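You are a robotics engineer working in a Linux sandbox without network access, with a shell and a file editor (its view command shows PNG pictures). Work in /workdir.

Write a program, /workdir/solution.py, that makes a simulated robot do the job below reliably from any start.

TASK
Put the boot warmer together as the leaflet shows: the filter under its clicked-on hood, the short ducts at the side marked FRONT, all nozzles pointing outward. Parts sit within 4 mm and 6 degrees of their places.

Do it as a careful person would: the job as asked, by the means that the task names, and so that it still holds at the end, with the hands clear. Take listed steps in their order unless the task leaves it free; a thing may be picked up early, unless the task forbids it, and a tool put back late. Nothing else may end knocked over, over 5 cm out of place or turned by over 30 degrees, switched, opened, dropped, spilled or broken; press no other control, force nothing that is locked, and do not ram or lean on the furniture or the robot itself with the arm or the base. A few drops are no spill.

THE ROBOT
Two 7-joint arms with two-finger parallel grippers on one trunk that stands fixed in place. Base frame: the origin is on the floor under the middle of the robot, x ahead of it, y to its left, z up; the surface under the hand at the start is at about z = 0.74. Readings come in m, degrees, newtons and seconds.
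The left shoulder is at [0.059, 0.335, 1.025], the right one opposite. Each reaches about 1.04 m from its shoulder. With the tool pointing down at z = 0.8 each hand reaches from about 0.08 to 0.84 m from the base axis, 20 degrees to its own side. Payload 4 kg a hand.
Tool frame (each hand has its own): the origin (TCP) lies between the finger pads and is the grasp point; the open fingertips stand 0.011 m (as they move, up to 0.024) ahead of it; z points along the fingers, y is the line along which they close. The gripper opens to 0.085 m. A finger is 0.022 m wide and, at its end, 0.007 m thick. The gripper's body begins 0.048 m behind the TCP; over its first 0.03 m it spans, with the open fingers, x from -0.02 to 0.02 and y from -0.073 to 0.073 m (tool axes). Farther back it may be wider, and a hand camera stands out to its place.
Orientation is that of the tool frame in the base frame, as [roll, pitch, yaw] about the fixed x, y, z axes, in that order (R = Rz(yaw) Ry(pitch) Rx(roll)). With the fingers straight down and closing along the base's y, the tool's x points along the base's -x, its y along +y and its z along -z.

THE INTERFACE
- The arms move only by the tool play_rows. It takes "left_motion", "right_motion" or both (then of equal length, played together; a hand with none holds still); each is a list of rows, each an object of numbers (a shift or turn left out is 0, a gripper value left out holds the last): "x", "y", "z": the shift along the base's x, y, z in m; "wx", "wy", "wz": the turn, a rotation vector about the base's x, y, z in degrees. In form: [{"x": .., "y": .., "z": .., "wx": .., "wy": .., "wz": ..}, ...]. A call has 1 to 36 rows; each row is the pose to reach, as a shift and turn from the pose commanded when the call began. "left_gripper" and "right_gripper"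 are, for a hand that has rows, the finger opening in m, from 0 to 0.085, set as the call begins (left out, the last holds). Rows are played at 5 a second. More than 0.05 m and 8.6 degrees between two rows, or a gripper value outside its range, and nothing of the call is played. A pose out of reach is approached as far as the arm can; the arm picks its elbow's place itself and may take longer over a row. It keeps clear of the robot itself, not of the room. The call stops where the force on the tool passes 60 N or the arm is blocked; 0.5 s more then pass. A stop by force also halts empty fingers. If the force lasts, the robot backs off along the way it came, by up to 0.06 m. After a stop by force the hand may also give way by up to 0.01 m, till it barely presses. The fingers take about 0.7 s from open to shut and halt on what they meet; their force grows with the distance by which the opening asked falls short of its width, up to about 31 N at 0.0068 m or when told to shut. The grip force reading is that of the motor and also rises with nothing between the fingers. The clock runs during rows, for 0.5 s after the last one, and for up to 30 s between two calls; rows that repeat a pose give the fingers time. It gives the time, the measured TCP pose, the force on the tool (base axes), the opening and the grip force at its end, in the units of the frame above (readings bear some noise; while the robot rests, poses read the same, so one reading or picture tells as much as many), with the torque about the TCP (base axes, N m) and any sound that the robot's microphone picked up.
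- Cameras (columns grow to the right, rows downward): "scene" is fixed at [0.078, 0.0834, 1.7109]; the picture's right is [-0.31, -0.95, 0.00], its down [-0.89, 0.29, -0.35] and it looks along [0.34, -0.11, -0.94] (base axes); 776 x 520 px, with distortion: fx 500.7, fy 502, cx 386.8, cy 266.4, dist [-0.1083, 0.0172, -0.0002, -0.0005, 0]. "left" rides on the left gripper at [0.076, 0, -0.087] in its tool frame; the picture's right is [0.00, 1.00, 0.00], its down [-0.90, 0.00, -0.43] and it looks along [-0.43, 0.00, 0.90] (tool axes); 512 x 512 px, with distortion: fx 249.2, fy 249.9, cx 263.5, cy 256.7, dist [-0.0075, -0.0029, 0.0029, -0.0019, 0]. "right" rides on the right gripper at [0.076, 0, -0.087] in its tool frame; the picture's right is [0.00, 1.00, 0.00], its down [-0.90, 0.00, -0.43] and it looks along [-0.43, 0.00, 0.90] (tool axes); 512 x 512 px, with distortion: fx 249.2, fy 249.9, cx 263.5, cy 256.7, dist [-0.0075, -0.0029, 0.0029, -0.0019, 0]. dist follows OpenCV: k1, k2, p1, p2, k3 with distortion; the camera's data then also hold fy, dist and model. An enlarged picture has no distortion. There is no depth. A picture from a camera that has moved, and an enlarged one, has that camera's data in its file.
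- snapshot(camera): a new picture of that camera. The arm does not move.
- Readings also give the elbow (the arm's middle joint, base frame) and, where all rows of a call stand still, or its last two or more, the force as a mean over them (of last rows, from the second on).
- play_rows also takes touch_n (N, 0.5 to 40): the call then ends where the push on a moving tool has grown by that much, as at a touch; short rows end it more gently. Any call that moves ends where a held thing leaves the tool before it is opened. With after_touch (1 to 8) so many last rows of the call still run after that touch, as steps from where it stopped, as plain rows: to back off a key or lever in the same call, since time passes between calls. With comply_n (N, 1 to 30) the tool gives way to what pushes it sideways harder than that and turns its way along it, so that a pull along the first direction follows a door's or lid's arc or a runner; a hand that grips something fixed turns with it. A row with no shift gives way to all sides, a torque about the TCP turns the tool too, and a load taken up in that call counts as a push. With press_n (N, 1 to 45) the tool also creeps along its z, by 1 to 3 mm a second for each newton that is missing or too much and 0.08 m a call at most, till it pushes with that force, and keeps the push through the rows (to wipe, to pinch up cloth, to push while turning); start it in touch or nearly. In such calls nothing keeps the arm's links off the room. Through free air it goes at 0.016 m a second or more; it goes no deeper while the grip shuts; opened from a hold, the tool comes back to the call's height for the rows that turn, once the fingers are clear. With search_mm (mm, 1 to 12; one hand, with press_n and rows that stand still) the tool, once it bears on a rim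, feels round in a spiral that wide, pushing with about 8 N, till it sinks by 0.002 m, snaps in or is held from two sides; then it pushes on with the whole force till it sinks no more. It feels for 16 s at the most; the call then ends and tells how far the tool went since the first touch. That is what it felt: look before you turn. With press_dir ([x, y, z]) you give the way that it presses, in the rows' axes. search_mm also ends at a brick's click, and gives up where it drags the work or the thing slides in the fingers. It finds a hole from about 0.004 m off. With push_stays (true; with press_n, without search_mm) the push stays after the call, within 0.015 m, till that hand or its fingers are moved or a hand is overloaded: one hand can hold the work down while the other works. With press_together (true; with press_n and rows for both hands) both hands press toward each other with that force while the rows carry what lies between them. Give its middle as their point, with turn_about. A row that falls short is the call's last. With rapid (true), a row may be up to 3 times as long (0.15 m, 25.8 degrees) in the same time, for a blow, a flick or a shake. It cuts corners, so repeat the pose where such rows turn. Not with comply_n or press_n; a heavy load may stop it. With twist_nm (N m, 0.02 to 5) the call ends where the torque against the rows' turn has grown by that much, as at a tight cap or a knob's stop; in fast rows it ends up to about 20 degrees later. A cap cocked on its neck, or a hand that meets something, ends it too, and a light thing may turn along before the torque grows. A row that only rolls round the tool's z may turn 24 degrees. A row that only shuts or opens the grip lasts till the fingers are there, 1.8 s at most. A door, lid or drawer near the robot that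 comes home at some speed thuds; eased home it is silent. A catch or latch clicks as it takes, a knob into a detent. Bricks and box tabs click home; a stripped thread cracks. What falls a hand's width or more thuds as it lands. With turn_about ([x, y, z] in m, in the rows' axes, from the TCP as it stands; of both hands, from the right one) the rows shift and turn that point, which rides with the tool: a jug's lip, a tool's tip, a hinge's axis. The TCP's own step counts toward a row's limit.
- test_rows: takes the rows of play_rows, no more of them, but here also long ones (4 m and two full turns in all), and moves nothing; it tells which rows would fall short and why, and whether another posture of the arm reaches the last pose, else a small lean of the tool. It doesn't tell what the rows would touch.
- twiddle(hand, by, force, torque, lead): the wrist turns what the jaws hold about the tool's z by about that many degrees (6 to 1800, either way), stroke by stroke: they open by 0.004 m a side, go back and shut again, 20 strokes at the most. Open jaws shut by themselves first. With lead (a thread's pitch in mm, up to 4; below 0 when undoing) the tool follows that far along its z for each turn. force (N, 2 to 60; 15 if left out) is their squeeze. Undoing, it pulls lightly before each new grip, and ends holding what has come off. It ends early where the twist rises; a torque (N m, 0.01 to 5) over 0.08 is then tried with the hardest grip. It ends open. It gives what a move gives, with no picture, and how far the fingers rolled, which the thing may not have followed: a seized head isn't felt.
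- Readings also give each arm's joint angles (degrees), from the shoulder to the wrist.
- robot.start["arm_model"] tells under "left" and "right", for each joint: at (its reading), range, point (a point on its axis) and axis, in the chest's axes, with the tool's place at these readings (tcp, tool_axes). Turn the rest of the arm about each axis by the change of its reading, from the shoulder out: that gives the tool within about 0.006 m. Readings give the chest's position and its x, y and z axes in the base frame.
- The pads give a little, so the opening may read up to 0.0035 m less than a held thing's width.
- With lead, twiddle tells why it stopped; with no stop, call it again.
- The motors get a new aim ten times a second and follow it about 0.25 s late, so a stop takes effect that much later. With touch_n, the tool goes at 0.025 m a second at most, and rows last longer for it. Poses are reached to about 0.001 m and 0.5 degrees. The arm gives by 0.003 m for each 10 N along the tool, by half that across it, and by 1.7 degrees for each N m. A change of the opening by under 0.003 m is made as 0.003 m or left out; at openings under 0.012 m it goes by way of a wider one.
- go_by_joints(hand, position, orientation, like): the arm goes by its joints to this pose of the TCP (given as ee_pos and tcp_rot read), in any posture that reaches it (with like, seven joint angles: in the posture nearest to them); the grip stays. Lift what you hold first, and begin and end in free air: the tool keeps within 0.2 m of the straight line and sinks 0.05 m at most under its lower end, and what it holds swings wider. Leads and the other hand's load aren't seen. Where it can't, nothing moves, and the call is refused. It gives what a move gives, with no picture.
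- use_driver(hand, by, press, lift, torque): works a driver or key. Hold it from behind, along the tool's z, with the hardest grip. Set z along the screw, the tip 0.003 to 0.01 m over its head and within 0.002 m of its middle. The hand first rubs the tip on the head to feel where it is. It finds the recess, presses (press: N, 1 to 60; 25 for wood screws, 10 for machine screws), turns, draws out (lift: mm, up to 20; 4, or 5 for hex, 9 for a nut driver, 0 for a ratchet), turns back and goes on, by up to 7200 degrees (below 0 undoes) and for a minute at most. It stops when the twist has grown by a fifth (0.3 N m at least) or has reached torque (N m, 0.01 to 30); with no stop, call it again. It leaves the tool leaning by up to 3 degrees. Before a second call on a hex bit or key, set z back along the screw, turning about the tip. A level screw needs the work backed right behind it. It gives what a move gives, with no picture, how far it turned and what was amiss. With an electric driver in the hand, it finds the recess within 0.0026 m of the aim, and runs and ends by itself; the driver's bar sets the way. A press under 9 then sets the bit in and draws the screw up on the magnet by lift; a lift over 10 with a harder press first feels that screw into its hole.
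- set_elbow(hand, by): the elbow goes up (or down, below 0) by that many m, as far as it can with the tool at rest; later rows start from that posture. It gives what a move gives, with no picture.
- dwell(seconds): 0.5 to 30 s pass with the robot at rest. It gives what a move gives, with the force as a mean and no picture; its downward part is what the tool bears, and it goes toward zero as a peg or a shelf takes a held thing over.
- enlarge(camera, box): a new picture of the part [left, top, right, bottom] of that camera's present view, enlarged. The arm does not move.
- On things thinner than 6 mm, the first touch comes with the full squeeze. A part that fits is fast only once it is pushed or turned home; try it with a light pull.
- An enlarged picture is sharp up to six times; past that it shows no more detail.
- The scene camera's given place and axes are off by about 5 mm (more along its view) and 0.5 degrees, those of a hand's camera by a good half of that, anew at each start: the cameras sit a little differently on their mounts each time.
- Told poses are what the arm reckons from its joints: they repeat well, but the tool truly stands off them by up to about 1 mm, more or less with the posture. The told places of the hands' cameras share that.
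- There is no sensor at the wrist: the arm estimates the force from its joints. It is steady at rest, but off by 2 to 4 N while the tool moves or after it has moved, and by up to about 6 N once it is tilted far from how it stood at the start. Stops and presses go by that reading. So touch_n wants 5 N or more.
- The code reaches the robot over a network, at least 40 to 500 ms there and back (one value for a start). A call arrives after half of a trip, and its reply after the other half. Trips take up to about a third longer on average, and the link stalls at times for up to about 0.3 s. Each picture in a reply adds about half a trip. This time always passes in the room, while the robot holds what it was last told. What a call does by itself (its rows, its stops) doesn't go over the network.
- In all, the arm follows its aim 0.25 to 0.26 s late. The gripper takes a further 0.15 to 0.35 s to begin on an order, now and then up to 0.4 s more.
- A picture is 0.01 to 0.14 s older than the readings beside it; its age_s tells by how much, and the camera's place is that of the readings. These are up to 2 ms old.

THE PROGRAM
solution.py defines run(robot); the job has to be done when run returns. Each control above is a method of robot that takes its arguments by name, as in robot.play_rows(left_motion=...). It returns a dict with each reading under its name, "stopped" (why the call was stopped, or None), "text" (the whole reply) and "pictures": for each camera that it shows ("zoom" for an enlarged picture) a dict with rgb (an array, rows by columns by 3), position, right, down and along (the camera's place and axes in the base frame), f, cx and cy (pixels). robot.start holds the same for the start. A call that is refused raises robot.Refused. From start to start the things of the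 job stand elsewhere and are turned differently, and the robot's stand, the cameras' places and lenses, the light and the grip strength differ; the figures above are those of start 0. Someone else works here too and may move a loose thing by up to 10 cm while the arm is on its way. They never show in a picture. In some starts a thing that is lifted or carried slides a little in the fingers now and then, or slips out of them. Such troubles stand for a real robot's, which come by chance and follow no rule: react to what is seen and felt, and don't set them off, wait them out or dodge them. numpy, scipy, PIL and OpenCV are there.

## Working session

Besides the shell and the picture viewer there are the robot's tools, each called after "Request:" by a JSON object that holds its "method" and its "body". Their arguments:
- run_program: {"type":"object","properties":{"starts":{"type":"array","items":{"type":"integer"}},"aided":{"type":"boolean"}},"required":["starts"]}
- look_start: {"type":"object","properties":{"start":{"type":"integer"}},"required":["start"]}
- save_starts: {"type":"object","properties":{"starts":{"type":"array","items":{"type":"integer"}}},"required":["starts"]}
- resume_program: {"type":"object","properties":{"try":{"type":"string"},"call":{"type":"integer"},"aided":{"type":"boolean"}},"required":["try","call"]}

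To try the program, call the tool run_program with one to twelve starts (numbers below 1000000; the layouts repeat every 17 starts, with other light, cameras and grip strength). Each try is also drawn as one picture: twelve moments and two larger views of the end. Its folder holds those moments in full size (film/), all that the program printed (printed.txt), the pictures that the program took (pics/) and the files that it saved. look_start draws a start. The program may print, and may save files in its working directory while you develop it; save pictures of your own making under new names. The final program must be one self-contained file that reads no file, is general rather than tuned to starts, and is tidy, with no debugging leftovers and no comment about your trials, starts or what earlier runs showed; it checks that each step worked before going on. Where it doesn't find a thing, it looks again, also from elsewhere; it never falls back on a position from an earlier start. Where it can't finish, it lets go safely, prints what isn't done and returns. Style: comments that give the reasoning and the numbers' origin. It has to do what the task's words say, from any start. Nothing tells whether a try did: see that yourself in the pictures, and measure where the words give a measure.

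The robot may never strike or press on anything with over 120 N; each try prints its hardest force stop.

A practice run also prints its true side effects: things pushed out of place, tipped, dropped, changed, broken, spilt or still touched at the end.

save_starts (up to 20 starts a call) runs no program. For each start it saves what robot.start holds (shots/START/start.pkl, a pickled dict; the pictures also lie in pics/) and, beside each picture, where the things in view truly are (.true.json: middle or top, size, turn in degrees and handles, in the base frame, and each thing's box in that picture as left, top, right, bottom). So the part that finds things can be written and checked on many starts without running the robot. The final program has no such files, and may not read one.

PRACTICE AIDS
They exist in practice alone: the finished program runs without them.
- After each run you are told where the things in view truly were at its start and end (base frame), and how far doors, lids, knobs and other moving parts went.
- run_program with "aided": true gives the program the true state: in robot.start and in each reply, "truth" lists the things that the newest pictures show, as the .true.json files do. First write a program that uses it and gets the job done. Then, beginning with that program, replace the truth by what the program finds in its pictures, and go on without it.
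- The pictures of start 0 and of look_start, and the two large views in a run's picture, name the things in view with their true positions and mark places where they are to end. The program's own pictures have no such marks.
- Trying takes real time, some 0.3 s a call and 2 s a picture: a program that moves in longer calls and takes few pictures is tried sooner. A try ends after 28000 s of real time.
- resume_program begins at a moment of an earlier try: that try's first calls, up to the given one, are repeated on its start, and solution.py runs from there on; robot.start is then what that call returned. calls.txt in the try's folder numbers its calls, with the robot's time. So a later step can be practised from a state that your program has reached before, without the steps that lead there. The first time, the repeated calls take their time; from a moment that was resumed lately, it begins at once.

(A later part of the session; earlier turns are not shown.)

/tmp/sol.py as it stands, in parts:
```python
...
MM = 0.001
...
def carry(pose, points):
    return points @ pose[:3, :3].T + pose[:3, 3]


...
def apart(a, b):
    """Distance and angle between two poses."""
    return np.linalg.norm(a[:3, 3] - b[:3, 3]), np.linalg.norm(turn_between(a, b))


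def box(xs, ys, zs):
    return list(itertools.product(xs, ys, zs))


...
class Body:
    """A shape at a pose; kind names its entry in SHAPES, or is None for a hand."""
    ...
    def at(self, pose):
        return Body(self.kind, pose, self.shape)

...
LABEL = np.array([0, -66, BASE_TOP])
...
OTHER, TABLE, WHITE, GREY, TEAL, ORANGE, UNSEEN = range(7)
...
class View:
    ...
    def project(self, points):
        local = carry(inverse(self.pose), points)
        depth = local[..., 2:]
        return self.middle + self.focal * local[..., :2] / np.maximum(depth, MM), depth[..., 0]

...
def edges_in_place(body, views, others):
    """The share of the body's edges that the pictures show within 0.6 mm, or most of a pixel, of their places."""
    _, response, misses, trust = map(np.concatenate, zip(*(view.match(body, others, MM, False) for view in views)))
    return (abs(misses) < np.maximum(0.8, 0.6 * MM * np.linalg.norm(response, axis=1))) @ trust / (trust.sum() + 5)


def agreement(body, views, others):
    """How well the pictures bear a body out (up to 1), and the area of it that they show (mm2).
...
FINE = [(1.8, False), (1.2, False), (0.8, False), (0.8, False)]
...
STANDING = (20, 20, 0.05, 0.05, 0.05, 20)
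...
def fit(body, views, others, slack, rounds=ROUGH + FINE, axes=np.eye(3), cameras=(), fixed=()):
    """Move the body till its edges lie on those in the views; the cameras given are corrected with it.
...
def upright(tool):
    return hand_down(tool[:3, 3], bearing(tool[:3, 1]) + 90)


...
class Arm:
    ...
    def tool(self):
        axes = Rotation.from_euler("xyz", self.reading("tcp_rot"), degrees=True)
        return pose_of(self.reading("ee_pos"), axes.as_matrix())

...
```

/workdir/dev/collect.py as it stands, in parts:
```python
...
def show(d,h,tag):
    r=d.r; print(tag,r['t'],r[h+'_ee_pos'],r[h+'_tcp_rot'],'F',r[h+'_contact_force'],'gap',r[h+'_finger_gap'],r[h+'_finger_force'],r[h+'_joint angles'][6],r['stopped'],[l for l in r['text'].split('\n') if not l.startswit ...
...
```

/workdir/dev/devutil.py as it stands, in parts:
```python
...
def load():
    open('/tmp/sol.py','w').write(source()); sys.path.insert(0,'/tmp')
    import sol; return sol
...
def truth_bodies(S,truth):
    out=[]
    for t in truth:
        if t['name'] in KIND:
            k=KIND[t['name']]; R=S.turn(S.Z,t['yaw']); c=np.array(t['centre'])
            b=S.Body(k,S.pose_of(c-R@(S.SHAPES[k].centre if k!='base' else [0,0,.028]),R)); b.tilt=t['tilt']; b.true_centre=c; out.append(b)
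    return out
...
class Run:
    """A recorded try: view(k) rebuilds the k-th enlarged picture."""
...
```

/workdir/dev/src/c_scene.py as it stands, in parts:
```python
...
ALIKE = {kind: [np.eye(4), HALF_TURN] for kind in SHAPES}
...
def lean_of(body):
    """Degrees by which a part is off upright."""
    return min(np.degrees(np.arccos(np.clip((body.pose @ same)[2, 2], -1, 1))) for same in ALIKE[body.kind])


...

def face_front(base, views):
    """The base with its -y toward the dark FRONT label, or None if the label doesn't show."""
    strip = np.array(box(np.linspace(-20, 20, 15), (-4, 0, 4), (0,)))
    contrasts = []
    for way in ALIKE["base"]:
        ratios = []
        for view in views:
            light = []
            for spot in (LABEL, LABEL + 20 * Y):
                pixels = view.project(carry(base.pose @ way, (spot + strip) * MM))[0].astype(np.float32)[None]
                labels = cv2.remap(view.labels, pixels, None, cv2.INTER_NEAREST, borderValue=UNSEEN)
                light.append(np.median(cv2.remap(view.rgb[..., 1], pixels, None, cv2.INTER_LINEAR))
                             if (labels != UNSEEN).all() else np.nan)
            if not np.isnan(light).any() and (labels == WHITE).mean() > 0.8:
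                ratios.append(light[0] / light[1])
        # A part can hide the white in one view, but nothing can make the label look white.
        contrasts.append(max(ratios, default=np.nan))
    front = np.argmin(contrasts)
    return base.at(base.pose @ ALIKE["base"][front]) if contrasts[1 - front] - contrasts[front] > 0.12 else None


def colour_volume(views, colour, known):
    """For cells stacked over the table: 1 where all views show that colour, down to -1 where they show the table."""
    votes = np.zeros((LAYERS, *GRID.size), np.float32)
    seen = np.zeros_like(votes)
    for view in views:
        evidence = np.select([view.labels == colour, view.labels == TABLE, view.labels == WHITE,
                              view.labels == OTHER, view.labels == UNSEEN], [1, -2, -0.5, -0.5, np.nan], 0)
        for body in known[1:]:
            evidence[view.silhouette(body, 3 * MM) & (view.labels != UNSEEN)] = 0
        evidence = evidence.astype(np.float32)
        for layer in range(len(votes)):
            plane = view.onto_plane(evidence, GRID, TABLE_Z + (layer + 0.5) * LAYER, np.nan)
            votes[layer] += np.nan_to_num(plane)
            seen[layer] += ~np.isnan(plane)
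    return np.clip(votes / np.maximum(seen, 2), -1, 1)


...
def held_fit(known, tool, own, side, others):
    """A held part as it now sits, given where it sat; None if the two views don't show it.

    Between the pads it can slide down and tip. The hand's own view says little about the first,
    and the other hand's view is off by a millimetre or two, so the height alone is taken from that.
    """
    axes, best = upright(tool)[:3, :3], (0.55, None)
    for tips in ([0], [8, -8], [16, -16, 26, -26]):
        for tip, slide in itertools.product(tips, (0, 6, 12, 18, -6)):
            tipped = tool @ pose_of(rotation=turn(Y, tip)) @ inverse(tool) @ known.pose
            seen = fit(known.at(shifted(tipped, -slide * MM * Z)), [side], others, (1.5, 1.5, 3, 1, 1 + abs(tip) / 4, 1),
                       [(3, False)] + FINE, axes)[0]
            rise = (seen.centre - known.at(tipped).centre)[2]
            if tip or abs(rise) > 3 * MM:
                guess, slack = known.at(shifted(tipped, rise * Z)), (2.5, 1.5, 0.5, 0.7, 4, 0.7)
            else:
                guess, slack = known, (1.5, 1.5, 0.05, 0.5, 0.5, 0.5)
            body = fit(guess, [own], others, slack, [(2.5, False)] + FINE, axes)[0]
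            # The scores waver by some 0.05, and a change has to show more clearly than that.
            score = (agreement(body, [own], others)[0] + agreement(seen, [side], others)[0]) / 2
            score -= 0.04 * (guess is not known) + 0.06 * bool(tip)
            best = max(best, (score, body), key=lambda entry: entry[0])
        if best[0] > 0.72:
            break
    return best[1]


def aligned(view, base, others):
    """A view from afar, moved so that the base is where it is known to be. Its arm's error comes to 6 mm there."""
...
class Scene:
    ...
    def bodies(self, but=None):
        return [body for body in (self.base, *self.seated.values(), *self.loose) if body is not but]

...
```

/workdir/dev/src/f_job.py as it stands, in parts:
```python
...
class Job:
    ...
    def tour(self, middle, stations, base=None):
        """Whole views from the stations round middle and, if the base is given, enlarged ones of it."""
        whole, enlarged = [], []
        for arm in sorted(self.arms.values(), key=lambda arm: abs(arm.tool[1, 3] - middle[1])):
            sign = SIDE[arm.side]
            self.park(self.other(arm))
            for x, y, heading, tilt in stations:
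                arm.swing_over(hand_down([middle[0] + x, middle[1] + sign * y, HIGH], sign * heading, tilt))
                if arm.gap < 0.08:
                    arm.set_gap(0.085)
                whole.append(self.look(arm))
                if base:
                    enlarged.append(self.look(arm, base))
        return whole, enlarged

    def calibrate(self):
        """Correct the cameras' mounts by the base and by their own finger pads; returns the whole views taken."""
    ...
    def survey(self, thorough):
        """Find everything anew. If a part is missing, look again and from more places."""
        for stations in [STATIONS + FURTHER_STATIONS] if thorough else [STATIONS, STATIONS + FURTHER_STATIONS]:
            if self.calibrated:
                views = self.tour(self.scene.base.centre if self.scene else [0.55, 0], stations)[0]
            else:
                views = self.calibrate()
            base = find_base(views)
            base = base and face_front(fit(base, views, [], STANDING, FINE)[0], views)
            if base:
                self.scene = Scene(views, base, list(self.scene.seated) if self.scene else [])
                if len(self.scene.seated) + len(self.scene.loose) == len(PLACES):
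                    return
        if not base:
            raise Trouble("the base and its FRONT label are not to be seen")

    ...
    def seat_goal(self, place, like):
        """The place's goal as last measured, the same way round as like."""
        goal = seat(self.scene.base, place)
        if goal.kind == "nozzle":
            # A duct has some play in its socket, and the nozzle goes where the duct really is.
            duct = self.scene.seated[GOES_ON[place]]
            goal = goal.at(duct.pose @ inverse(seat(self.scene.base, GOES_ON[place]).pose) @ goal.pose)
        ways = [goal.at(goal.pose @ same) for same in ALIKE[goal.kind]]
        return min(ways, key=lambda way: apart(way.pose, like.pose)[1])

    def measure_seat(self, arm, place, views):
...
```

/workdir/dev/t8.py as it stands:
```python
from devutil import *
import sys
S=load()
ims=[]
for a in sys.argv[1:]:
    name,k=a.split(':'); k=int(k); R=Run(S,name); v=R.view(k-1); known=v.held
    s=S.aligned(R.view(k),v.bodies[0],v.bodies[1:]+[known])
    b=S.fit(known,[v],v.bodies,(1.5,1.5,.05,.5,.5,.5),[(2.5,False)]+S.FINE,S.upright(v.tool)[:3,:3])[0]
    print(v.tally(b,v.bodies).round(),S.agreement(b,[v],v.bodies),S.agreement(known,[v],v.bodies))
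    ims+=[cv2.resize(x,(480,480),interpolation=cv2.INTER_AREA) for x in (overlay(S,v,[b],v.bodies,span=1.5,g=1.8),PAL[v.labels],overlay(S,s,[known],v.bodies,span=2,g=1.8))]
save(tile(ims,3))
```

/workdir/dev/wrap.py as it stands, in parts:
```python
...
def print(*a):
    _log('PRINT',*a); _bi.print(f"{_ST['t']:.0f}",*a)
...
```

View /tmp/m.png

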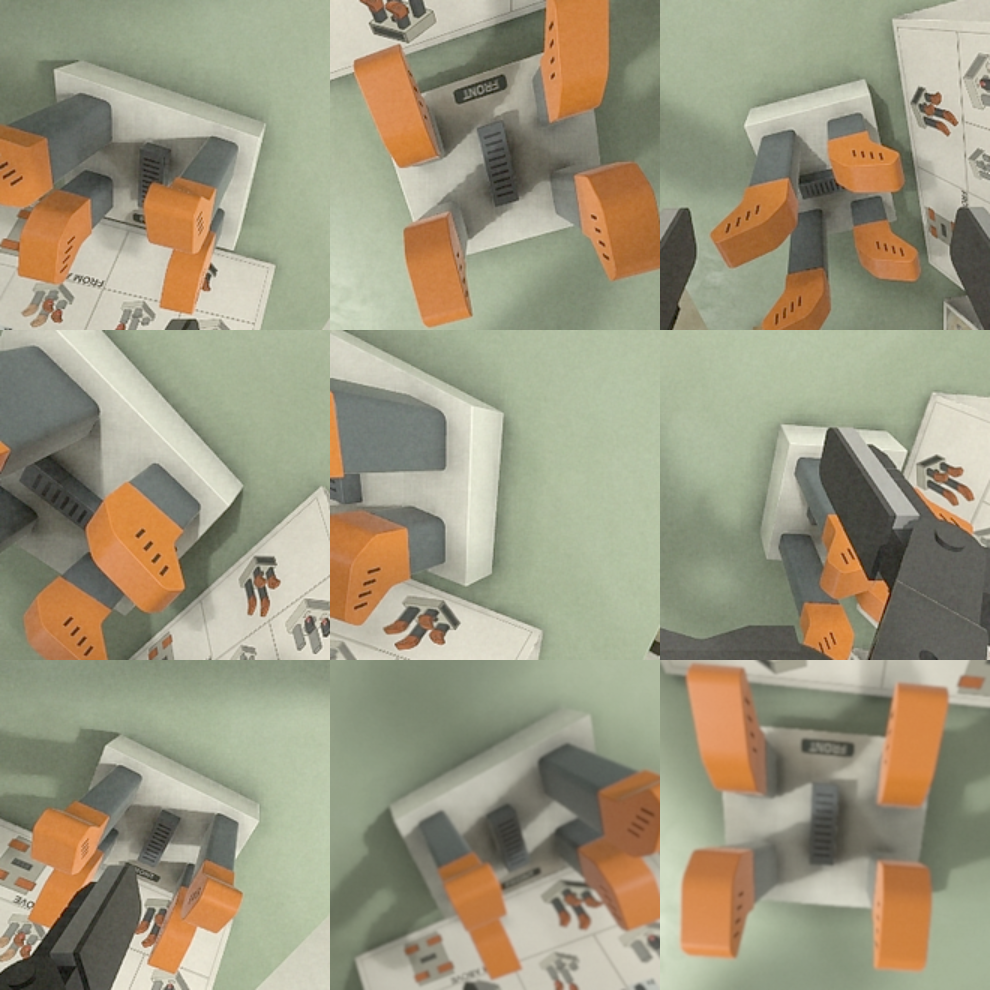

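```bash
cd /workdir/dev; python3 - <<'E'
p='src/c_scene.py'; s=open(p).read()
a=s.index("def face_front("); b=s.index("def colour_volume(")
s=s[:a]+'''def face_front(base, views):
    """The base with its -y toward the dark FRONT label, or None if the label doesn't show."""
    strip = np.array(box(np.linspace(-20, 20, 15), (-3, 0, 3), (0,)))
    contrasts = []
    for way in ALIKE["base"]:
        ratios = []
        for view in views:
            # The label's place is compared with the white beside it, which shares its light and shade.
            spots = [view.project(carry(base.pose @ way, (LABEL + shift * Y + strip) * MM))[0] for shift in (0, 13)]
            pixels = np.array(spots, np.float32)
            labels = cv2.remap(view.labels, pixels, None, cv2.INTER_NEAREST, borderValue=UNSEEN)
            light = np.median(cv2.remap(view.rgb[..., 1], pixels, None, cv2.INTER_LINEAR), axis=1)
            if (labels != UNSEEN).all() and (labels[1] == WHITE).mean() > 0.8:
                ratios.append(light[0] / light[1])
        contrasts.append(np.median(ratios) if ratios else np.nan)
    front = np.argmin(contrasts)
    return base.at(base.pose @ ALIKE["base"][front]) if contrasts[1 - front] - contrasts[front] > 0.15 else None


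def turned_like(body, like):
    """Of the body's poses that look the same, the one nearest to like's."""
    return min((body.at(body.pose @ same) for same in ALIKE[body.kind]), key=lambda way: apart(way.pose, like.pose)[1])


'''+s[b:]
open(p,'w').write(s)
p='src/f_job.py'; s=open(p).read()
s=s.replace('''            base = base and face_front(fit(base, views, [], STANDING, FINE)[0], views)
''','''            if base:
                base = fit(base, views, [], STANDING, FINE)[0]
                # Once parts stand on the base they shade its label.
                base = turned_like(base, self.scene.base) if self.scene else face_front(base, views)
''')
s=s.replace('''        ways = [goal.at(goal.pose @ same) for same in ALIKE[goal.kind]]
        return min(ways, key=lambda way: apart(way.pose, like.pose)[1])
''','''        return turned_like(goal, like)
''')
open(p,'w').write(s)
p='src/c_scene.py'; s=open(p).read()
s=s.replace("score = (agreement(body, [own], others)[0] + agreement(seen, [side], others)[0]) / 2","score = (edges_in_place(body, [own], others) + agreement(seen, [side], others)[0]) / 2")
open(p,'w').write(s)
E
cat > t17.py <<'E'
from devutil import *
S=load()
med=np.median; L=[]
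def m(x,**k):
    r=med(x,**k)
    if isinstance(x,list): L.append(f'{r:.2f}({len(x)})')
    return r
S.np.median=m
for d in sorted(glob.glob('/workdir/runs/01[12]*')):
    R=Run(S,os.path.basename(d)); T=R.view(19).bodies[0]; L.clear()
    V=[R.view(k) for k in range(7,19,2)]
    for v in V: v.camera.error=[i['error'] for k,i in R.info.items() if k>18 and i['side']==v.side][0]
    a=S.face_front(T,V); V=[R.view(k) for k in sorted(R.info)[-6:]]; b=S.face_front(T,V)
    print(d[-2:],a is not None and S.apart(a.pose,T.pose)[1]<1,b is not None and S.apart(b.pose,T.pose)[1]<1,*L)
E
OMP_NUM_THREADS=1 python3 t17.py
cat > t13.py <<'E'
# held fits on recorded pairs, from the nominal grip
from devutil import *
import sys,time
S=load()
SC=[]; ag=S.edges_in_place
def agr(*a):
    r=ag(*a); SC.append(r); return r
S.edges_in_place=agr
for name in sys.argv[1:]:
    R=Run(S,name); nominal=None; lastk=-9; ok=[]
    for k,i in R.info.items():
        if not i['loads'] or i['held'] or not i['bodies'] or not R.info[k-1]['held']: continue
        v=R.view(k-1)
        if k-lastk>3: nominal=R.info[k-1]['held']
        lastk=k
        known=S.Body(nominal[0],v.tool@nominal[1])
        T=[t for t in truth_bodies(S,v.truth) if t.kind==known.kind]
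        if not T: continue
        t=min(T,key=lambda t:np.linalg.norm(t.true_centre-known.centre))
        side=S.aligned(R.view(k),v.bodies[0],v.bodies[1:]+[known]); sb=max(SC[-9:]); SC.clear()
        b=S.held_fit(known,v.tool,v,side,v.bodies); sc=np.reshape(SC,(-1,2))
        f=lambda x:np.round((x.centre-t.true_centre)@S.upright(v.tool)[:3,:3]*1e3,1)
        j=sc.sum(1).argmax()
        odd=b is None or len(sc)>5 or abs(f(b)).max()>2.5 or abs(S.lean_of(b)-t.tilt)>2 or abs(f(known)).max()>3
        if odd: print(name[-2:],k,known.kind[:5],int(np.degrees(np.arcsin(-v.tool[2,0]))),f'base {sb:.2f} known',f(known),sc[0].round(2),'best',j,sc[j].round(2),'n',len(sc),b and f(b),b and f"lean {S.lean_of(b):.1f}/{t.tilt}")
        else: ok.append(sc[0])
    print(name,len(ok),'ok; min',np.min(ok,0).round(2))
E
OMP_NUM_THREADS=1 python3 t13.py 011_start{17,19,22,26} 012_start{18,31} > /tmp/a.txt & OMP_NUM_THREADS=1 python3 t13.py 012_start{20,21,24,25,28} > /tmp/b.txt; wait; cat /tmp/a.txt /tmp/b.txt | sed 's/  */ /g;s/\b0\././g'
```

```text
17 True True 0.60(6) 1.00(6) 0.65(4) 1.17(5)
19 True True 0.60(6) 0.98(6) 0.65(4) 1.04(4)
22 True True 0.62(6) 0.99(6) 0.67(4) 0.93(2)
26 True True 0.60(6) 0.99(6) 0.64(3) 1.07(1)
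18 True True 0.58(6) 0.99(6) 0.66(4) 1.01(4)
20 True True 0.63(6) 0.99(6) 0.68(4) 0.91(1)
21 True False 0.63(6) 0.99(6) 1.09(3)
23 True True 0.62(6) 0.99(6) 0.67(4) 1.02(4)
24 True True 0.63(6) 0.98(6) 0.66(4) 1.04(4)
25 True True 0.59(6) 0.99(6) 0.65(4) 0.89(4)
28 True True 0.59(6) 1.00(6) 0.60(3) 0.86(6)
31 True True 0.59(6) 1.01(6) 0.59(1) 1.06(4)
17 66 short 0 base .75 known [ .2 -.1 -9. ] [.41 .44] best 1 [.9 .56] n 5 [ .5 -.6 -1.2] lean 1.8/2
17 73 short 9 base .82 known [-1. -.6 -9.5] [.51 .25] best 1 [.81 .59] n 5 [-.1 -.4 -.5] lean .6/1
011_start17 13 ok; min [.68 .65]
19 104 nozzl 0 base .90 known [-1.7 -1. .7] [.69 .74] best 0 [.69 .74] n 5 [-.6 -1.1 .8] lean 2.1/0
011_start19 15 ok; min [.78 .59]
22 32 filte 3 base .82 known [-3.2 .1 .1] [.74 .68] best 0 [.74 .68] n 5 [-2.2 .6 .1] lean 3.0/2
22 81 short 11 base .81 known [ .7 -.1 .3] [.66 .58] best 10 [.71 .56] n 35 [-.2 -.1 .3] lean 11.4/12
22 94 short 29 base .90 known [-.2 . 1.3] [.38 .56] best 9 [.72 .42] n 35 [ .1 . -.3] lean .2/0
22 97 short 30 base .91 known [-.6 -. .4] [.63 .48] best 9 [.8 .36] n 35 [-.6 .1 .4] lean 2.0/1
011_start22 18 ok; min [.56 .55]
011_start26 17 ok; min [.74 .58]
18 120 nozzl 0 base .75 known [-.4 -.4 -5.4] [.48 .25] best 1 [.9 .63] n 5 [-.2 -.2 .3] lean 4.8/4
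18 123 nozzl 4 base .70 known [ .2 -.7 -6.2] [.62 .26] best 1 [.89 .63] n 5 [ .2 -.6 -.1] lean .3/1
012_start18 16 ok; min [.65 .61]
012_start31 6 ok; min [.84 .68]
20 93 short 10 base .65 known [-2.4 .1 .2] [.64 .57] best 0 [.64 .57] n 35 [-1.8 .3 .2] lean .4/1
20 103 short 40 base .88 known [-1. .4 -1.3] [.6 .66] best 11 [.83 .57] n 35 [ .5 .6 -1.3] lean .9/1
20 117 nozzl 0 base .90 known [-1.5 -.5 . ] [.59 .84] best 0 [.59 .84] n 5 [-.5 -.3 .1] lean 2.1/0
012_start20 14 ok; min [.53 .58]
21 91 long 0 base .86 known [ -.8 -.8 -17.7] [.68 .47] best 3 [.92 .66] n 5 [ .2 -. -.5] lean .9/1
21 94 long 0 base .84 known [ .2 -.9 -17.6] [.65 .43] best 3 [.95 .61] n 5 [ .7 -. -.1] lean .4/0
21 134 nozzl 0 base .91 known [-.1 -. -5.9] [.44 .19] best 1 [.76 .78] n 5 [. . 1.2] lean 4.1/3
21 137 nozzl 4 base .90 known [ .3 -.1 -6.2] [.48 .19] best 1 [.75 .69] n 5 [ .4 -.1 .7] lean .9/1
21 144 nozzl 0 base .86 known [-.1 .2 -7.2] [.37 .2 ] best 1 [.75 .68] n 5 [ .8 -.1 .2] lean 3.9/3
21 147 nozzl 4 base .86 known [-.1 -.8 -6.9] [.46 .28] best 1 [.78 .73] n 5 [ .8 -.6 -.3] lean .5/1
21 161 nozzl 0 base .76 known [ .2 .3 -4.5] [.78 .74] best 1 [.75 .78] n 5 [-.3 .2 .3] lean 4.5/4
21 164 nozzl 4 base .76 known [ .6 -. -5.5] [.81 .57] best 1 [.89 .85] n 5 [-.2 -.1 .2] lean .8/1
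012_start21 22 ok; min [.75 .51]
24 83 nozzl 0 base .88 known [-1.5 1.2 1.1] [.66 .78] best 0 [.66 .78] n 5 [-2.8 1.1 1.1] lean .3/0
24 90 nozzl 0 base .92 known [-.5 .6 .2] [.52 .81] best 0 [.52 .81] n 5 [-3.1 .9 3.2] lean .1/0
012_start24 15 ok; min [.63 .66]
012_start25 16 ok; min [.62 .66]
28 43 long 9 base .83 known [ 1.2 -1.1 -26.9] [.49 .46] best 4 [.53 .52] n 35 [ 1.6 -.6 -9.1] lean 2.2/1
28 46 long 12 base .77 known [ 2.3 -.6 -26.5] [.58 .5 ] best 4 [.6 .53] n 35 [ .8 -.4 -26.5] lean 2.1/2
28 73 short -39 base .82 known [-2. .4 -5.9] [.7 .23] best 11 [.63 .67] n 35 [-2. .7 .1] lean .6/3
28 106 nozzl 20 base .85 known [ .5 .2 -1.9] [.66 .59] best 5 [.8 .68] n 35 [ 2. -.1 -1.9] lean .2/3
28 127 nozzl -10 base .87 known [-.3 .3 -4.7] [.78 .33] best 1 [.9 .69] n 5 [. .1 .5] lean 4.2/3
28 130 nozzl -5 base .92 known [ .1 1.2 -4.2] [.78 .55] best 1 [.81 .6 ] n 5 [-. 1. .8] lean .2/1
012_start28 12 ok; min [.72 .6 ]
```

```bash
cd /workdir/dev; grep "PLAN\|PRINT\|play \|gap\|SCENE" ../runs/012_start20/log.txt | grep -B3 -A2 "slipped\|left the tool" | sed 's/seated.*loose/loose/; s/stopped in row/row/' | cut -c1-215 | head -34; grep -h -A9 "PLAN place [67]" ../runs/012_start24/log.txt | grep "held\|feel\|refit no" | cut -c1-150; OMP_NUM_THREADS=1 python3 t8.py 012_start24:83 012_start24:90
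```

```text
[ 104.8 c54 p20]   gap 14.1
[ 127.1 c74 p28] PLAN place 1 hood direct left w 25.0 tilt 0 0 from [331.0, 15.0, 750.0] lean 0 to [555.0, 26.0, 806.0] lean 0 real 130
[ 153.8 c89 p30]   gap 24.7
[ 155.3 c90 p30]    play {} z [329.3, 15.0, 803.4] F [1.7, 0.6, -1.6] row 4 (left hand): the held thing left the tool; the commanded pose is now the   
[ 155.3 c90 p30] PRINT Looking again: the hood slipped out of the fingers.
[ 220.0 c114 p36] SCENE 6 views; base [555.3, 25.6, 770.0] -96.0 loose no[361,198,784]0/0.80 no[484,286,784]0/0.81 no[412,-134,784]0/0.81 no[450,-232,784]0/0.80 lo[534,-133,800]0/0.76 lo[570,202,800]0/0.79 sh[678,28
[ 220.0 c114 p36] PLAN place 1 hood direct right w 25.0 tilt 10 10 from [330.0, 19.0, 750.0] lean 0 to [555.0, 26.0, 806.0] lean 0 real 210
--
[ 376.4 c211 p61]   gap 32.3
[ 392.9 c227 p69] PLAN place 4 short duct direct left w 32.6 tilt 0 0 from [678.0, 286.0, 773.0] lean 0 to [506.0, -33.0, 813.0] lean 0 real 379
[ 422.5 c242 p71]   gap 32.3
[ 426.4 c244 p71]    play {} z [623.2, 187.3, 977.7] F [1.8, 0.7, -0.6] row 10 (left hand): the held thing left the tool; the commanded pose is now the HEARD thud 
[ 426.4 c244 p71] PRINT Looking again: the short duct slipped out of the fingers.
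[ 484.9 c269 p77] SCENE 6 views; base [555.2, 25.7, 770.0] -96.1 loose no[361,198,784]0/0.81 no[484,286,784]0/0.82 no[413,-134,784]0/0.80 no[450,-232,784]0/0.80 sh[657,-139,773]0/0.76 sh[717,309,756]89/0.85
[ 484.9 c269 p77] PLAN place 4 short duct direct right w 32.6 tilt 20 20 from [657.0, -139.0, 773.0] lean 0 to [507.0, -34.0, 813.0] lean 0 real 450
[ 536.1 c285 p79]   gap 32.3
[ 539.1 c287 p79]    play {} z [639.7, -130.5, 972.9] F [0.2, -0.7, 0.7] row 6 (right hand): the held thing left the tool; the commanded pose is now the HEARD thud 
[ 539.1 c287 p79] PRINT Looking again: the right hand did not get through: row 6 (right hand): the held thing left the tool; the commanded pose is now the measured one.
[ 599.6 c312 p85] SCENE 6 views; base [555.0, 25.5, 770.0] -96.1 loose no[361,198,784]0/0.77 no[484,286,784]0/0.81 no[413,-134,784]0/0.80 no[450,-232,784]0/0.81 sh[655,-128,773]0/0.77 sh[717,309,755]89/0.84
[ 599.6 c312 p85] PLAN place 4 short duct direct right w 32.6 tilt 10 10 from [655.0, -128.0, 773.0] lean 0 to [506.0, -34.0, 813.0] lean 0 real 525
--
[ 863.8 c463 p124]   gap 32.3
[ 880.3 c476 p129] PLAN place 9 nozzle direct left w 32.6 tilt 0 0 from [361.0, 198.0, 784.0] lean 0 to [509.0, 95.0, 874.0] lean 0 real 729
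[ 920.7 c493 p131]   gap 32.3
[ 925.9 c495 p131]    play {} z [455.5, 131.6, 950.1] F [1.2, 1.6, 0.5] row 16 (left hand): the held thing left the tool; the commanded pose is now the HEARD thud 
[ 925.9 c495 p131] PRINT Looking again: the nozzle slipped out of the fingers.
[ 986.6 c520 p137] SCENE 6 views; base [555.2, 25.7, 770.0] -96.0 loose no[420,43,773]162/0.80
[ 986.6 c520 p137] PRINT Looking again: found no way to take hold of a nozzle.
[ 454.1 c260 p80]   refit nozzle [-1.3, 0.1, -0.0] 0.0 [0.81, 0.87, 0.81] vs truth [-0.4, -0.6, -0.2] yaw 0.7 lean 0.0/0
[ 462.7 c264 p80]   feel -0.1 F [-0.7, -1.1, -1.3]
[ 473.7 c271 p83]   held [-1.3, -0.1, -0.0] turn [0.3, 0.3, -0.2] n 5 0.93 [0.82, 0.89] vs truth [-3.0, -0.6, -1.1] yaw 0.2 lean 0.3/0
[ 483.1 c275 p83]   feel 5.4 F [0.8, -0.8, -0.2]
[ 514.3 c288 p87]   refit nozzle [-0.2, -0.0, -0.0] 0.6 [0.88, 0.88, 0.89] vs truth [0.3, -0.4, -0.2] yaw 0.7 lean 0.0/0
[ 523.0 c292 p87]   feel -0.7 F [-0.3, -1.7, -0.9]
[ 535.9 c301 p90]   held [-0.1, 0.7, 0.0] turn [-0.1, 1.9, 0.1] n 5 0.96 [0.76, 0.91] vs truth [-0.8, -1.2, -0.2] yaw -0.2 lean 2.1/0
[ 544.1 c305 p90]   feel 21.4 F [-0.5, -1.1, -0.2]
[ 545.3 c309 p93]   held [0.7, -1.2, -0.0] turn [0.7, 0.1, -0.1] n 5 0.94 [0.71, 0.9] vs truth [0.1, -0.7, -0.1] yaw 0.1 lean 0.9/2
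[[  25.    0.    0.    0.    0. 2454.]
 [  75.  462.    6.   50.    0.    0.]] (np.float64(0.8259314389715514), np.float64(2478.661027766151)) (np.float64(0.6921170610320418), np.float64(2411.900683126504))
[[   0.    0.   19.   50.    0. 2477.]
 [   0.  489.    0.    0.    0.    0.]] (np.float64(0.7586554191467432), np.float64(2545.093951700947)) (np.float64(0.6493153099738177), np.float64(2481.5612459324066))
```

View /tmp/m.png

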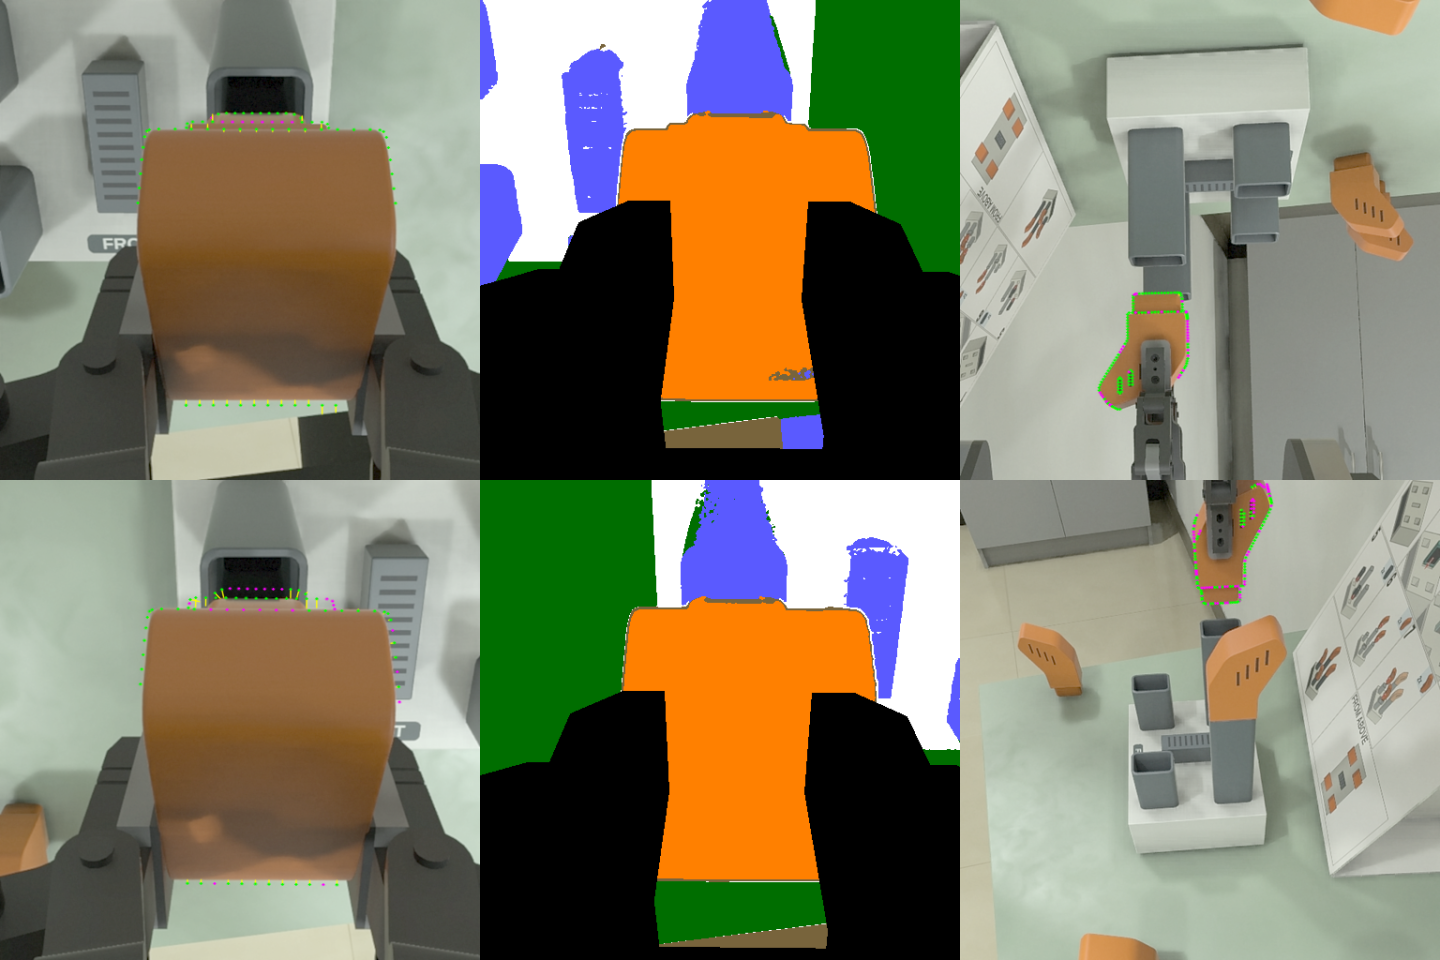

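```bash
cd /workdir/dev && ls . src && wc -l src/*.py && cat src/a_shapes.py
```

```text
.:
base0.py
build.py
cal2_left.npy
cal2_right.npy
calls.py
collect.py
colstat.py
devutil.py
fitbase.py
geo.py
layouts.py
lvq.py
lvq2.py
mont.py
rect.py
showsurvey.py
src
src_v1
src_v2
sumlog.sh
t1.py
t10.py
t11.py
t12.py
t13.py
t14.py
t15.py
t16.py
t17.py
t2.py
t3.py
t4.py
t5.py
t6.py
t7.py
t8.py
t9.py
wrap.py

src:
a_shapes.py
b_vision.py
c_scene.py
d_arm.py
e_plan.py
f_job.py
  258 src/a_shapes.py
  250 src/b_vision.py
  374 src/c_scene.py
  234 src/d_arm.py
  155 src/e_plan.py
  363 src/f_job.py
 1634 total
"""Put the boot warmer together as its leaflet shows.

The hand cameras survey the table, and models of the base and the ten parts are
fitted to the pictures. The places are then filled in the leaflet's order. Every
pick and every insertion is preceded by a close look and followed by a check;
whatever fails a check leads to a new survey, and the work goes on from what is
really there. Lengths are in metres unless marked MM, angles in degrees, and a
pose is a 4 x 4 matrix in the robot's base frame.
"""
import collections
import contextlib
import functools
import heapq
import itertools

import cv2
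import numpy as np
from scipy import ndimage
from scipy.spatial import ConvexHull
from scipy.spatial.transform import Rotation

MM = 0.001
TABLE_Z = 0.74
X, Y, Z = np.eye(3)
SIDE = {"left": 1, "right": -1}


class Trouble(Exception):
    """A step did not go as expected, so the table has to be looked over again."""


# ---------------------------------------------------------------- geometry

def pose_of(position=(0, 0, 0), rotation=np.eye(3)):
    pose = np.eye(4)
    pose[:3, :3], pose[:3, 3] = rotation, position
    return pose


def turn(axis, degrees):
    return Rotation.from_rotvec(np.multiply(axis, degrees), degrees=True).as_matrix()


def shifted(pose, shift):
    return pose_of(shift) @ pose


def inverse(pose):
    return np.linalg.inv(pose)


def carry(pose, points):
    return points @ pose[:3, :3].T + pose[:3, 3]


def unit(vectors):
    return vectors / (np.linalg.norm(vectors, axis=-1, keepdims=True) + 1e-12)


def wrap(degrees):
    return (degrees + 180) % 360 - 180


def bearing(vector):
    return np.degrees(np.arctan2(vector[1], vector[0]))


def turn_between(a, b):
    """Rotation vector (degrees, base axes) that takes pose a's axes to pose b's."""
    return Rotation.from_matrix(b[:3, :3] @ a[:3, :3].T).as_rotvec(degrees=True)


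def apart(a, b):
    """Distance and angle between two poses."""
    return np.linalg.norm(a[:3, 3] - b[:3, 3]), np.linalg.norm(turn_between(a, b))


def box(xs, ys, zs):
    return list(itertools.product(xs, ys, zs))


def rounded(half_x, half_y, radius):
    """Anticlockwise outline of a rectangle with rounded corners."""
    angles = np.radians([a + b for a in (0, 90, 180, 270) for b in (0, 30, 60, 90)])
    corners = np.repeat([(1, 1), (-1, 1), (-1, -1), (1, -1)], 4, axis=0)
    return corners * [half_x - radius, half_y - radius] + radius * np.c_[np.cos(angles), np.sin(angles)]


def prism(outline, *heights):
    return [(x, y, z) for x, y in outline for z in heights]


def patch(centre, along, across):
    """Corners of a rectangle on a face whose outward normal is along x across."""
    return [centre + a * along + b * across for a, b in ((1, 1), (-1, 1), (-1, -1), (1, -1))]


class Shape:
    """A union of convex solids with dark patches (holes, slits) on its faces, given in mm.

    Points sampled along the edges serve both for matching pictures and for
    collision tests: two convex solids overlap only if an edge of one enters the other.
    """

    def __init__(self, solids, patches=(), spacing=2.5):
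        self.solids = [np.array(solid, float) * MM for solid in solids]
        self.planes, edges = [], []
        for corners in self.solids:
            hull = ConvexHull(corners)
            self.planes.append(np.unique(hull.equations.round(7), axis=0))
            normals = hull.equations[:, :3]
            for i, (triangle, neighbours) in enumerate(zip(hull.simplices, hull.neighbors)):
                edges += [(*corners[np.delete(triangle, k)], normals[i], normals[j], np.zeros(3))
                          for k, j in enumerate(neighbours) if j > i and normals[i] @ normals[j] < 0.9999]
        for corners in patches:
            corners = np.array(corners, float) * MM
            normal = unit(np.cross(corners[1] - corners[0], corners[2] - corners[1]))
            edges += [(a, b, normal, normal, unit(np.cross(normal, b - a)))
                      for a, b in zip(corners, np.roll(corners, -1, axis=0))]
        samples = []
        for a, b, first, second, dark in edges:
            count = int(np.ceil(np.linalg.norm(b - a) / (spacing * MM)))
            samples += [(a + (b - a) * (i + 0.5) / count, unit(b - a), first, second, dark) for i in range(count)]
        points, tangents, first, second, dark = np.array(samples).transpose(1, 0, 2)
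        # Where two solids meet, their edges are no edges of the whole.
        step = 0.1 * MM * (first - second)
        real = (np.minimum(self.distance(points + step), self.distance(points - step)) > -0.01 * MM)
        self.points, self.tangents, self.dark_side = points[real], tangents[real], dark[real]
        self.normals = first[real], second[real]
        self.corners = np.vstack(self.solids)
        self.centre = (self.corners.min(0) + self.corners.max(0)) / 2
        self.radius = np.linalg.norm(self.corners - self.centre, axis=1).max()

    def distance(self, points):
        """Signed distance of points from the shape (a lower bound beside its edges)."""
        return np.min([(points @ p[:, :3].T + p[:, 3]).max(-1) for p in self.planes], axis=0)

    def entry(self, origin, points, grow):
        """Where rays from origin enter the grown shape: 1 at the given points, inf for a miss."""
        nearest = np.full(len(points), np.inf)
        for planes in self.planes:
            slope = (points - origin) @ planes[:, :3].T + 1e-12
            crossing = (grow - planes[:, :3] @ origin - planes[:, 3]) / slope
            enter = np.where(slope < 0, crossing, 0).max(1)
            leave = np.where(slope > 0, crossing, np.inf).min(1)
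            nearest = np.minimum(nearest, np.where(enter < leave, enter, np.inf))
        return nearest


class Body:
    """A shape at a pose; kind names its entry in SHAPES, or is None for a hand."""

    def __init__(self, kind, pose, shape=None):
        self.kind, self.pose, self.shape = kind, pose, shape or SHAPES[kind]

    def at(self, pose):
        return Body(self.kind, pose, self.shape)

    @property
    def centre(self):
        return carry(self.pose, self.shape.centre)

    @property
    def corners(self):
        return carry(self.pose, self.shape.corners)

    def entry(self, origin, points, grow=0.0):
        local = inverse(self.pose)
        return self.shape.entry(carry(local, origin), carry(local, points), grow)

    def clearance(self, others, limit=20 * MM):
        """Smallest gap to the other bodies, counted up to limit."""
        for other in others:
            for a, b in ((self, other), (other, self)):
                points = carry(inverse(b.pose) @ a.pose, a.shape.points)
                low, high = b.shape.corners.min(0) - limit, b.shape.corners.max(0) + limit
                points = points[((points > low) & (points < high)).all(1)]
                if len(points):
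                    limit = min(limit, b.shape.distance(points).min())
                if limit < 0:
                    return limit
        return limit


# ---------------------------------------------------------------- the things
# Sizes in mm, measured in close pictures. Each frame has its origin in the middle
# of the underside as assembled. The base's FRONT and a nozzle's mouth lie toward -y.

BASE_TOP = 56
SOCKET_X, SOCKET_Y = 64, 42
SPIGOT = 16
SOCKETS = [(sx * SOCKET_X, sy * SOCKET_Y) for sy in (1, -1) for sx in (1, -1)]
LABEL = np.array([0, -66, BASE_TOP])
SPIGOT_SOLID = prism(rounded(11.8, 17.8, 3), 0) + prism(rounded(12.8, 18.8, 4), 1, SPIGOT)


def duct_shape(height):
    return Shape([SPIGOT_SOLID, prism(rounded(16.3, 22.3, 6), SPIGOT, height)],
                 [prism(rounded(13.7, 19.7, 4), height), prism(rounded(10.2, 16.2, 2)[::-1], 0)])


def nozzle_shape():
    collar = [(-22.5, SPIGOT), (22.5, SPIGOT), (22.5, 37), (-22.5, 37)]
    head = [(-22.5, 37), (22.5, 37), (22.5, 46.5), (21, 52.5), (19, 56), (9, 71), (6, 74.3), (2, 76),
            (-33.5, 87.6), (-38.4, 84.7), (-43.3, 78), (-44.8, 74.5), (-43.3, 70)]
    slits = [patch(np.array([side * 16.3, y, z]), 1.2 * side * Y, 6 * Z) for side in (1, -1)
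             for y, z in ((-28.5, 72), (-20.3, 66.6), (-12.2, 61.2), (-4, 55.8))]
    bodies = [[(x, y, z) for y, z in profile for x in (-16.3, 16.3)] for profile in (collar, head)]
    return Shape([SPIGOT_SOLID] + bodies, slits)


SHAPES = {
    "base": Shape([box((-99.8, 99.8), (-77.8, 77.8), (4, BASE_TOP))],
                  [patch(np.array([x, y, BASE_TOP]), 13.5 * X, 19.45 * Y) for x, y in SOCKETS]
                  + [patch(BASE_TOP * Z, 7.7 * X, 30.75 * Y)], spacing=3.5),
    "filter": Shape([box((-7, 7), (-30, 30), (0, 50))],
                    [patch(25 * Z + 7 * side * X, 24 * side * Y, 19 * Z) for side in (1, -1)]),
    "hood": Shape([box((-12.5, 12.5), (-35.5, 35.5), (0, 21))],
                  [patch(21 * Z + 6.5 * i * Y, 8 * X, 1.25 * Y) for i in range(-4, 5)]
                  + [patch(0 * Z, 9 * X, -32 * Y)]),
    "long duct": duct_shape(121),
    "short duct": duct_shape(66),
    "nozzle": nozzle_shape(),
}


def finger_reach(gap):
    """How far the fingertips stand ahead of the TCP: they swing on 57 mm links."""
    return (24 - 57.15 + np.sqrt(57.15 ** 2 - (gap / MM / 2 - 6) ** 2)) * MM


@functools.cache
def hand_shape(gap_mm):
    """The hand in its tool frame, from the data sheet and from pictures of one hand by the other."""
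    inner, tip = gap_mm / 2, finger_reach(gap_mm * MM) / MM
    solids = [box((-20, 20), (-43, 43), (-96, -46)),              # palm
              prism(rounded(42, 42, 24), -310, -96),              # wrist
              box((-55, -32), (-16, 16), (-121, -80)),            # plug
              box((62, 98), (-13, 13), (-135, -79)),              # camera
              box((30, 75), (-46, 46), (-163, -135))]             # its mount
    for s in (1, -1):
        finger = [(0, 0), (7, 0), (14, -9), (14, -37.5), (0, -37.5)]
        links = [(inner, tip - 37.5), (inner + 16, tip - 37.5), (inner + 30, tip - 47),
                 (73, -65), (73, -95), (8, -95), (8, -55)]
        solids.append([(x, s * (inner + y), tip + z) for x in (-11, 11) for y, z in finger])
        solids.append([(x, s * y, z) for x in (-20, 20) for y, z in links])
    return Shape(solids, spacing=5)


def hand_body(tool, gap):
    return Body(None, tool, hand_shape(int(round(gap / MM))))


def pads_body(tool, gap):
    """The two finger pads alone, as exactly as a camera sees them: plates with rounded corners."""
    inner, tip = gap / MM / 2, finger_reach(gap) / MM
    profile = [(x, tip - 20 + z) for x, z in rounded(11, 20, 5) if z > 0] + [(-11, tip - 37.5), (11, tip - 37.5)]
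    return Body(None, tool, Shape([[(x, s * y, z) for x, z in profile for y in (inner, inner + 6.7)] for s in (1, -1)]))
```

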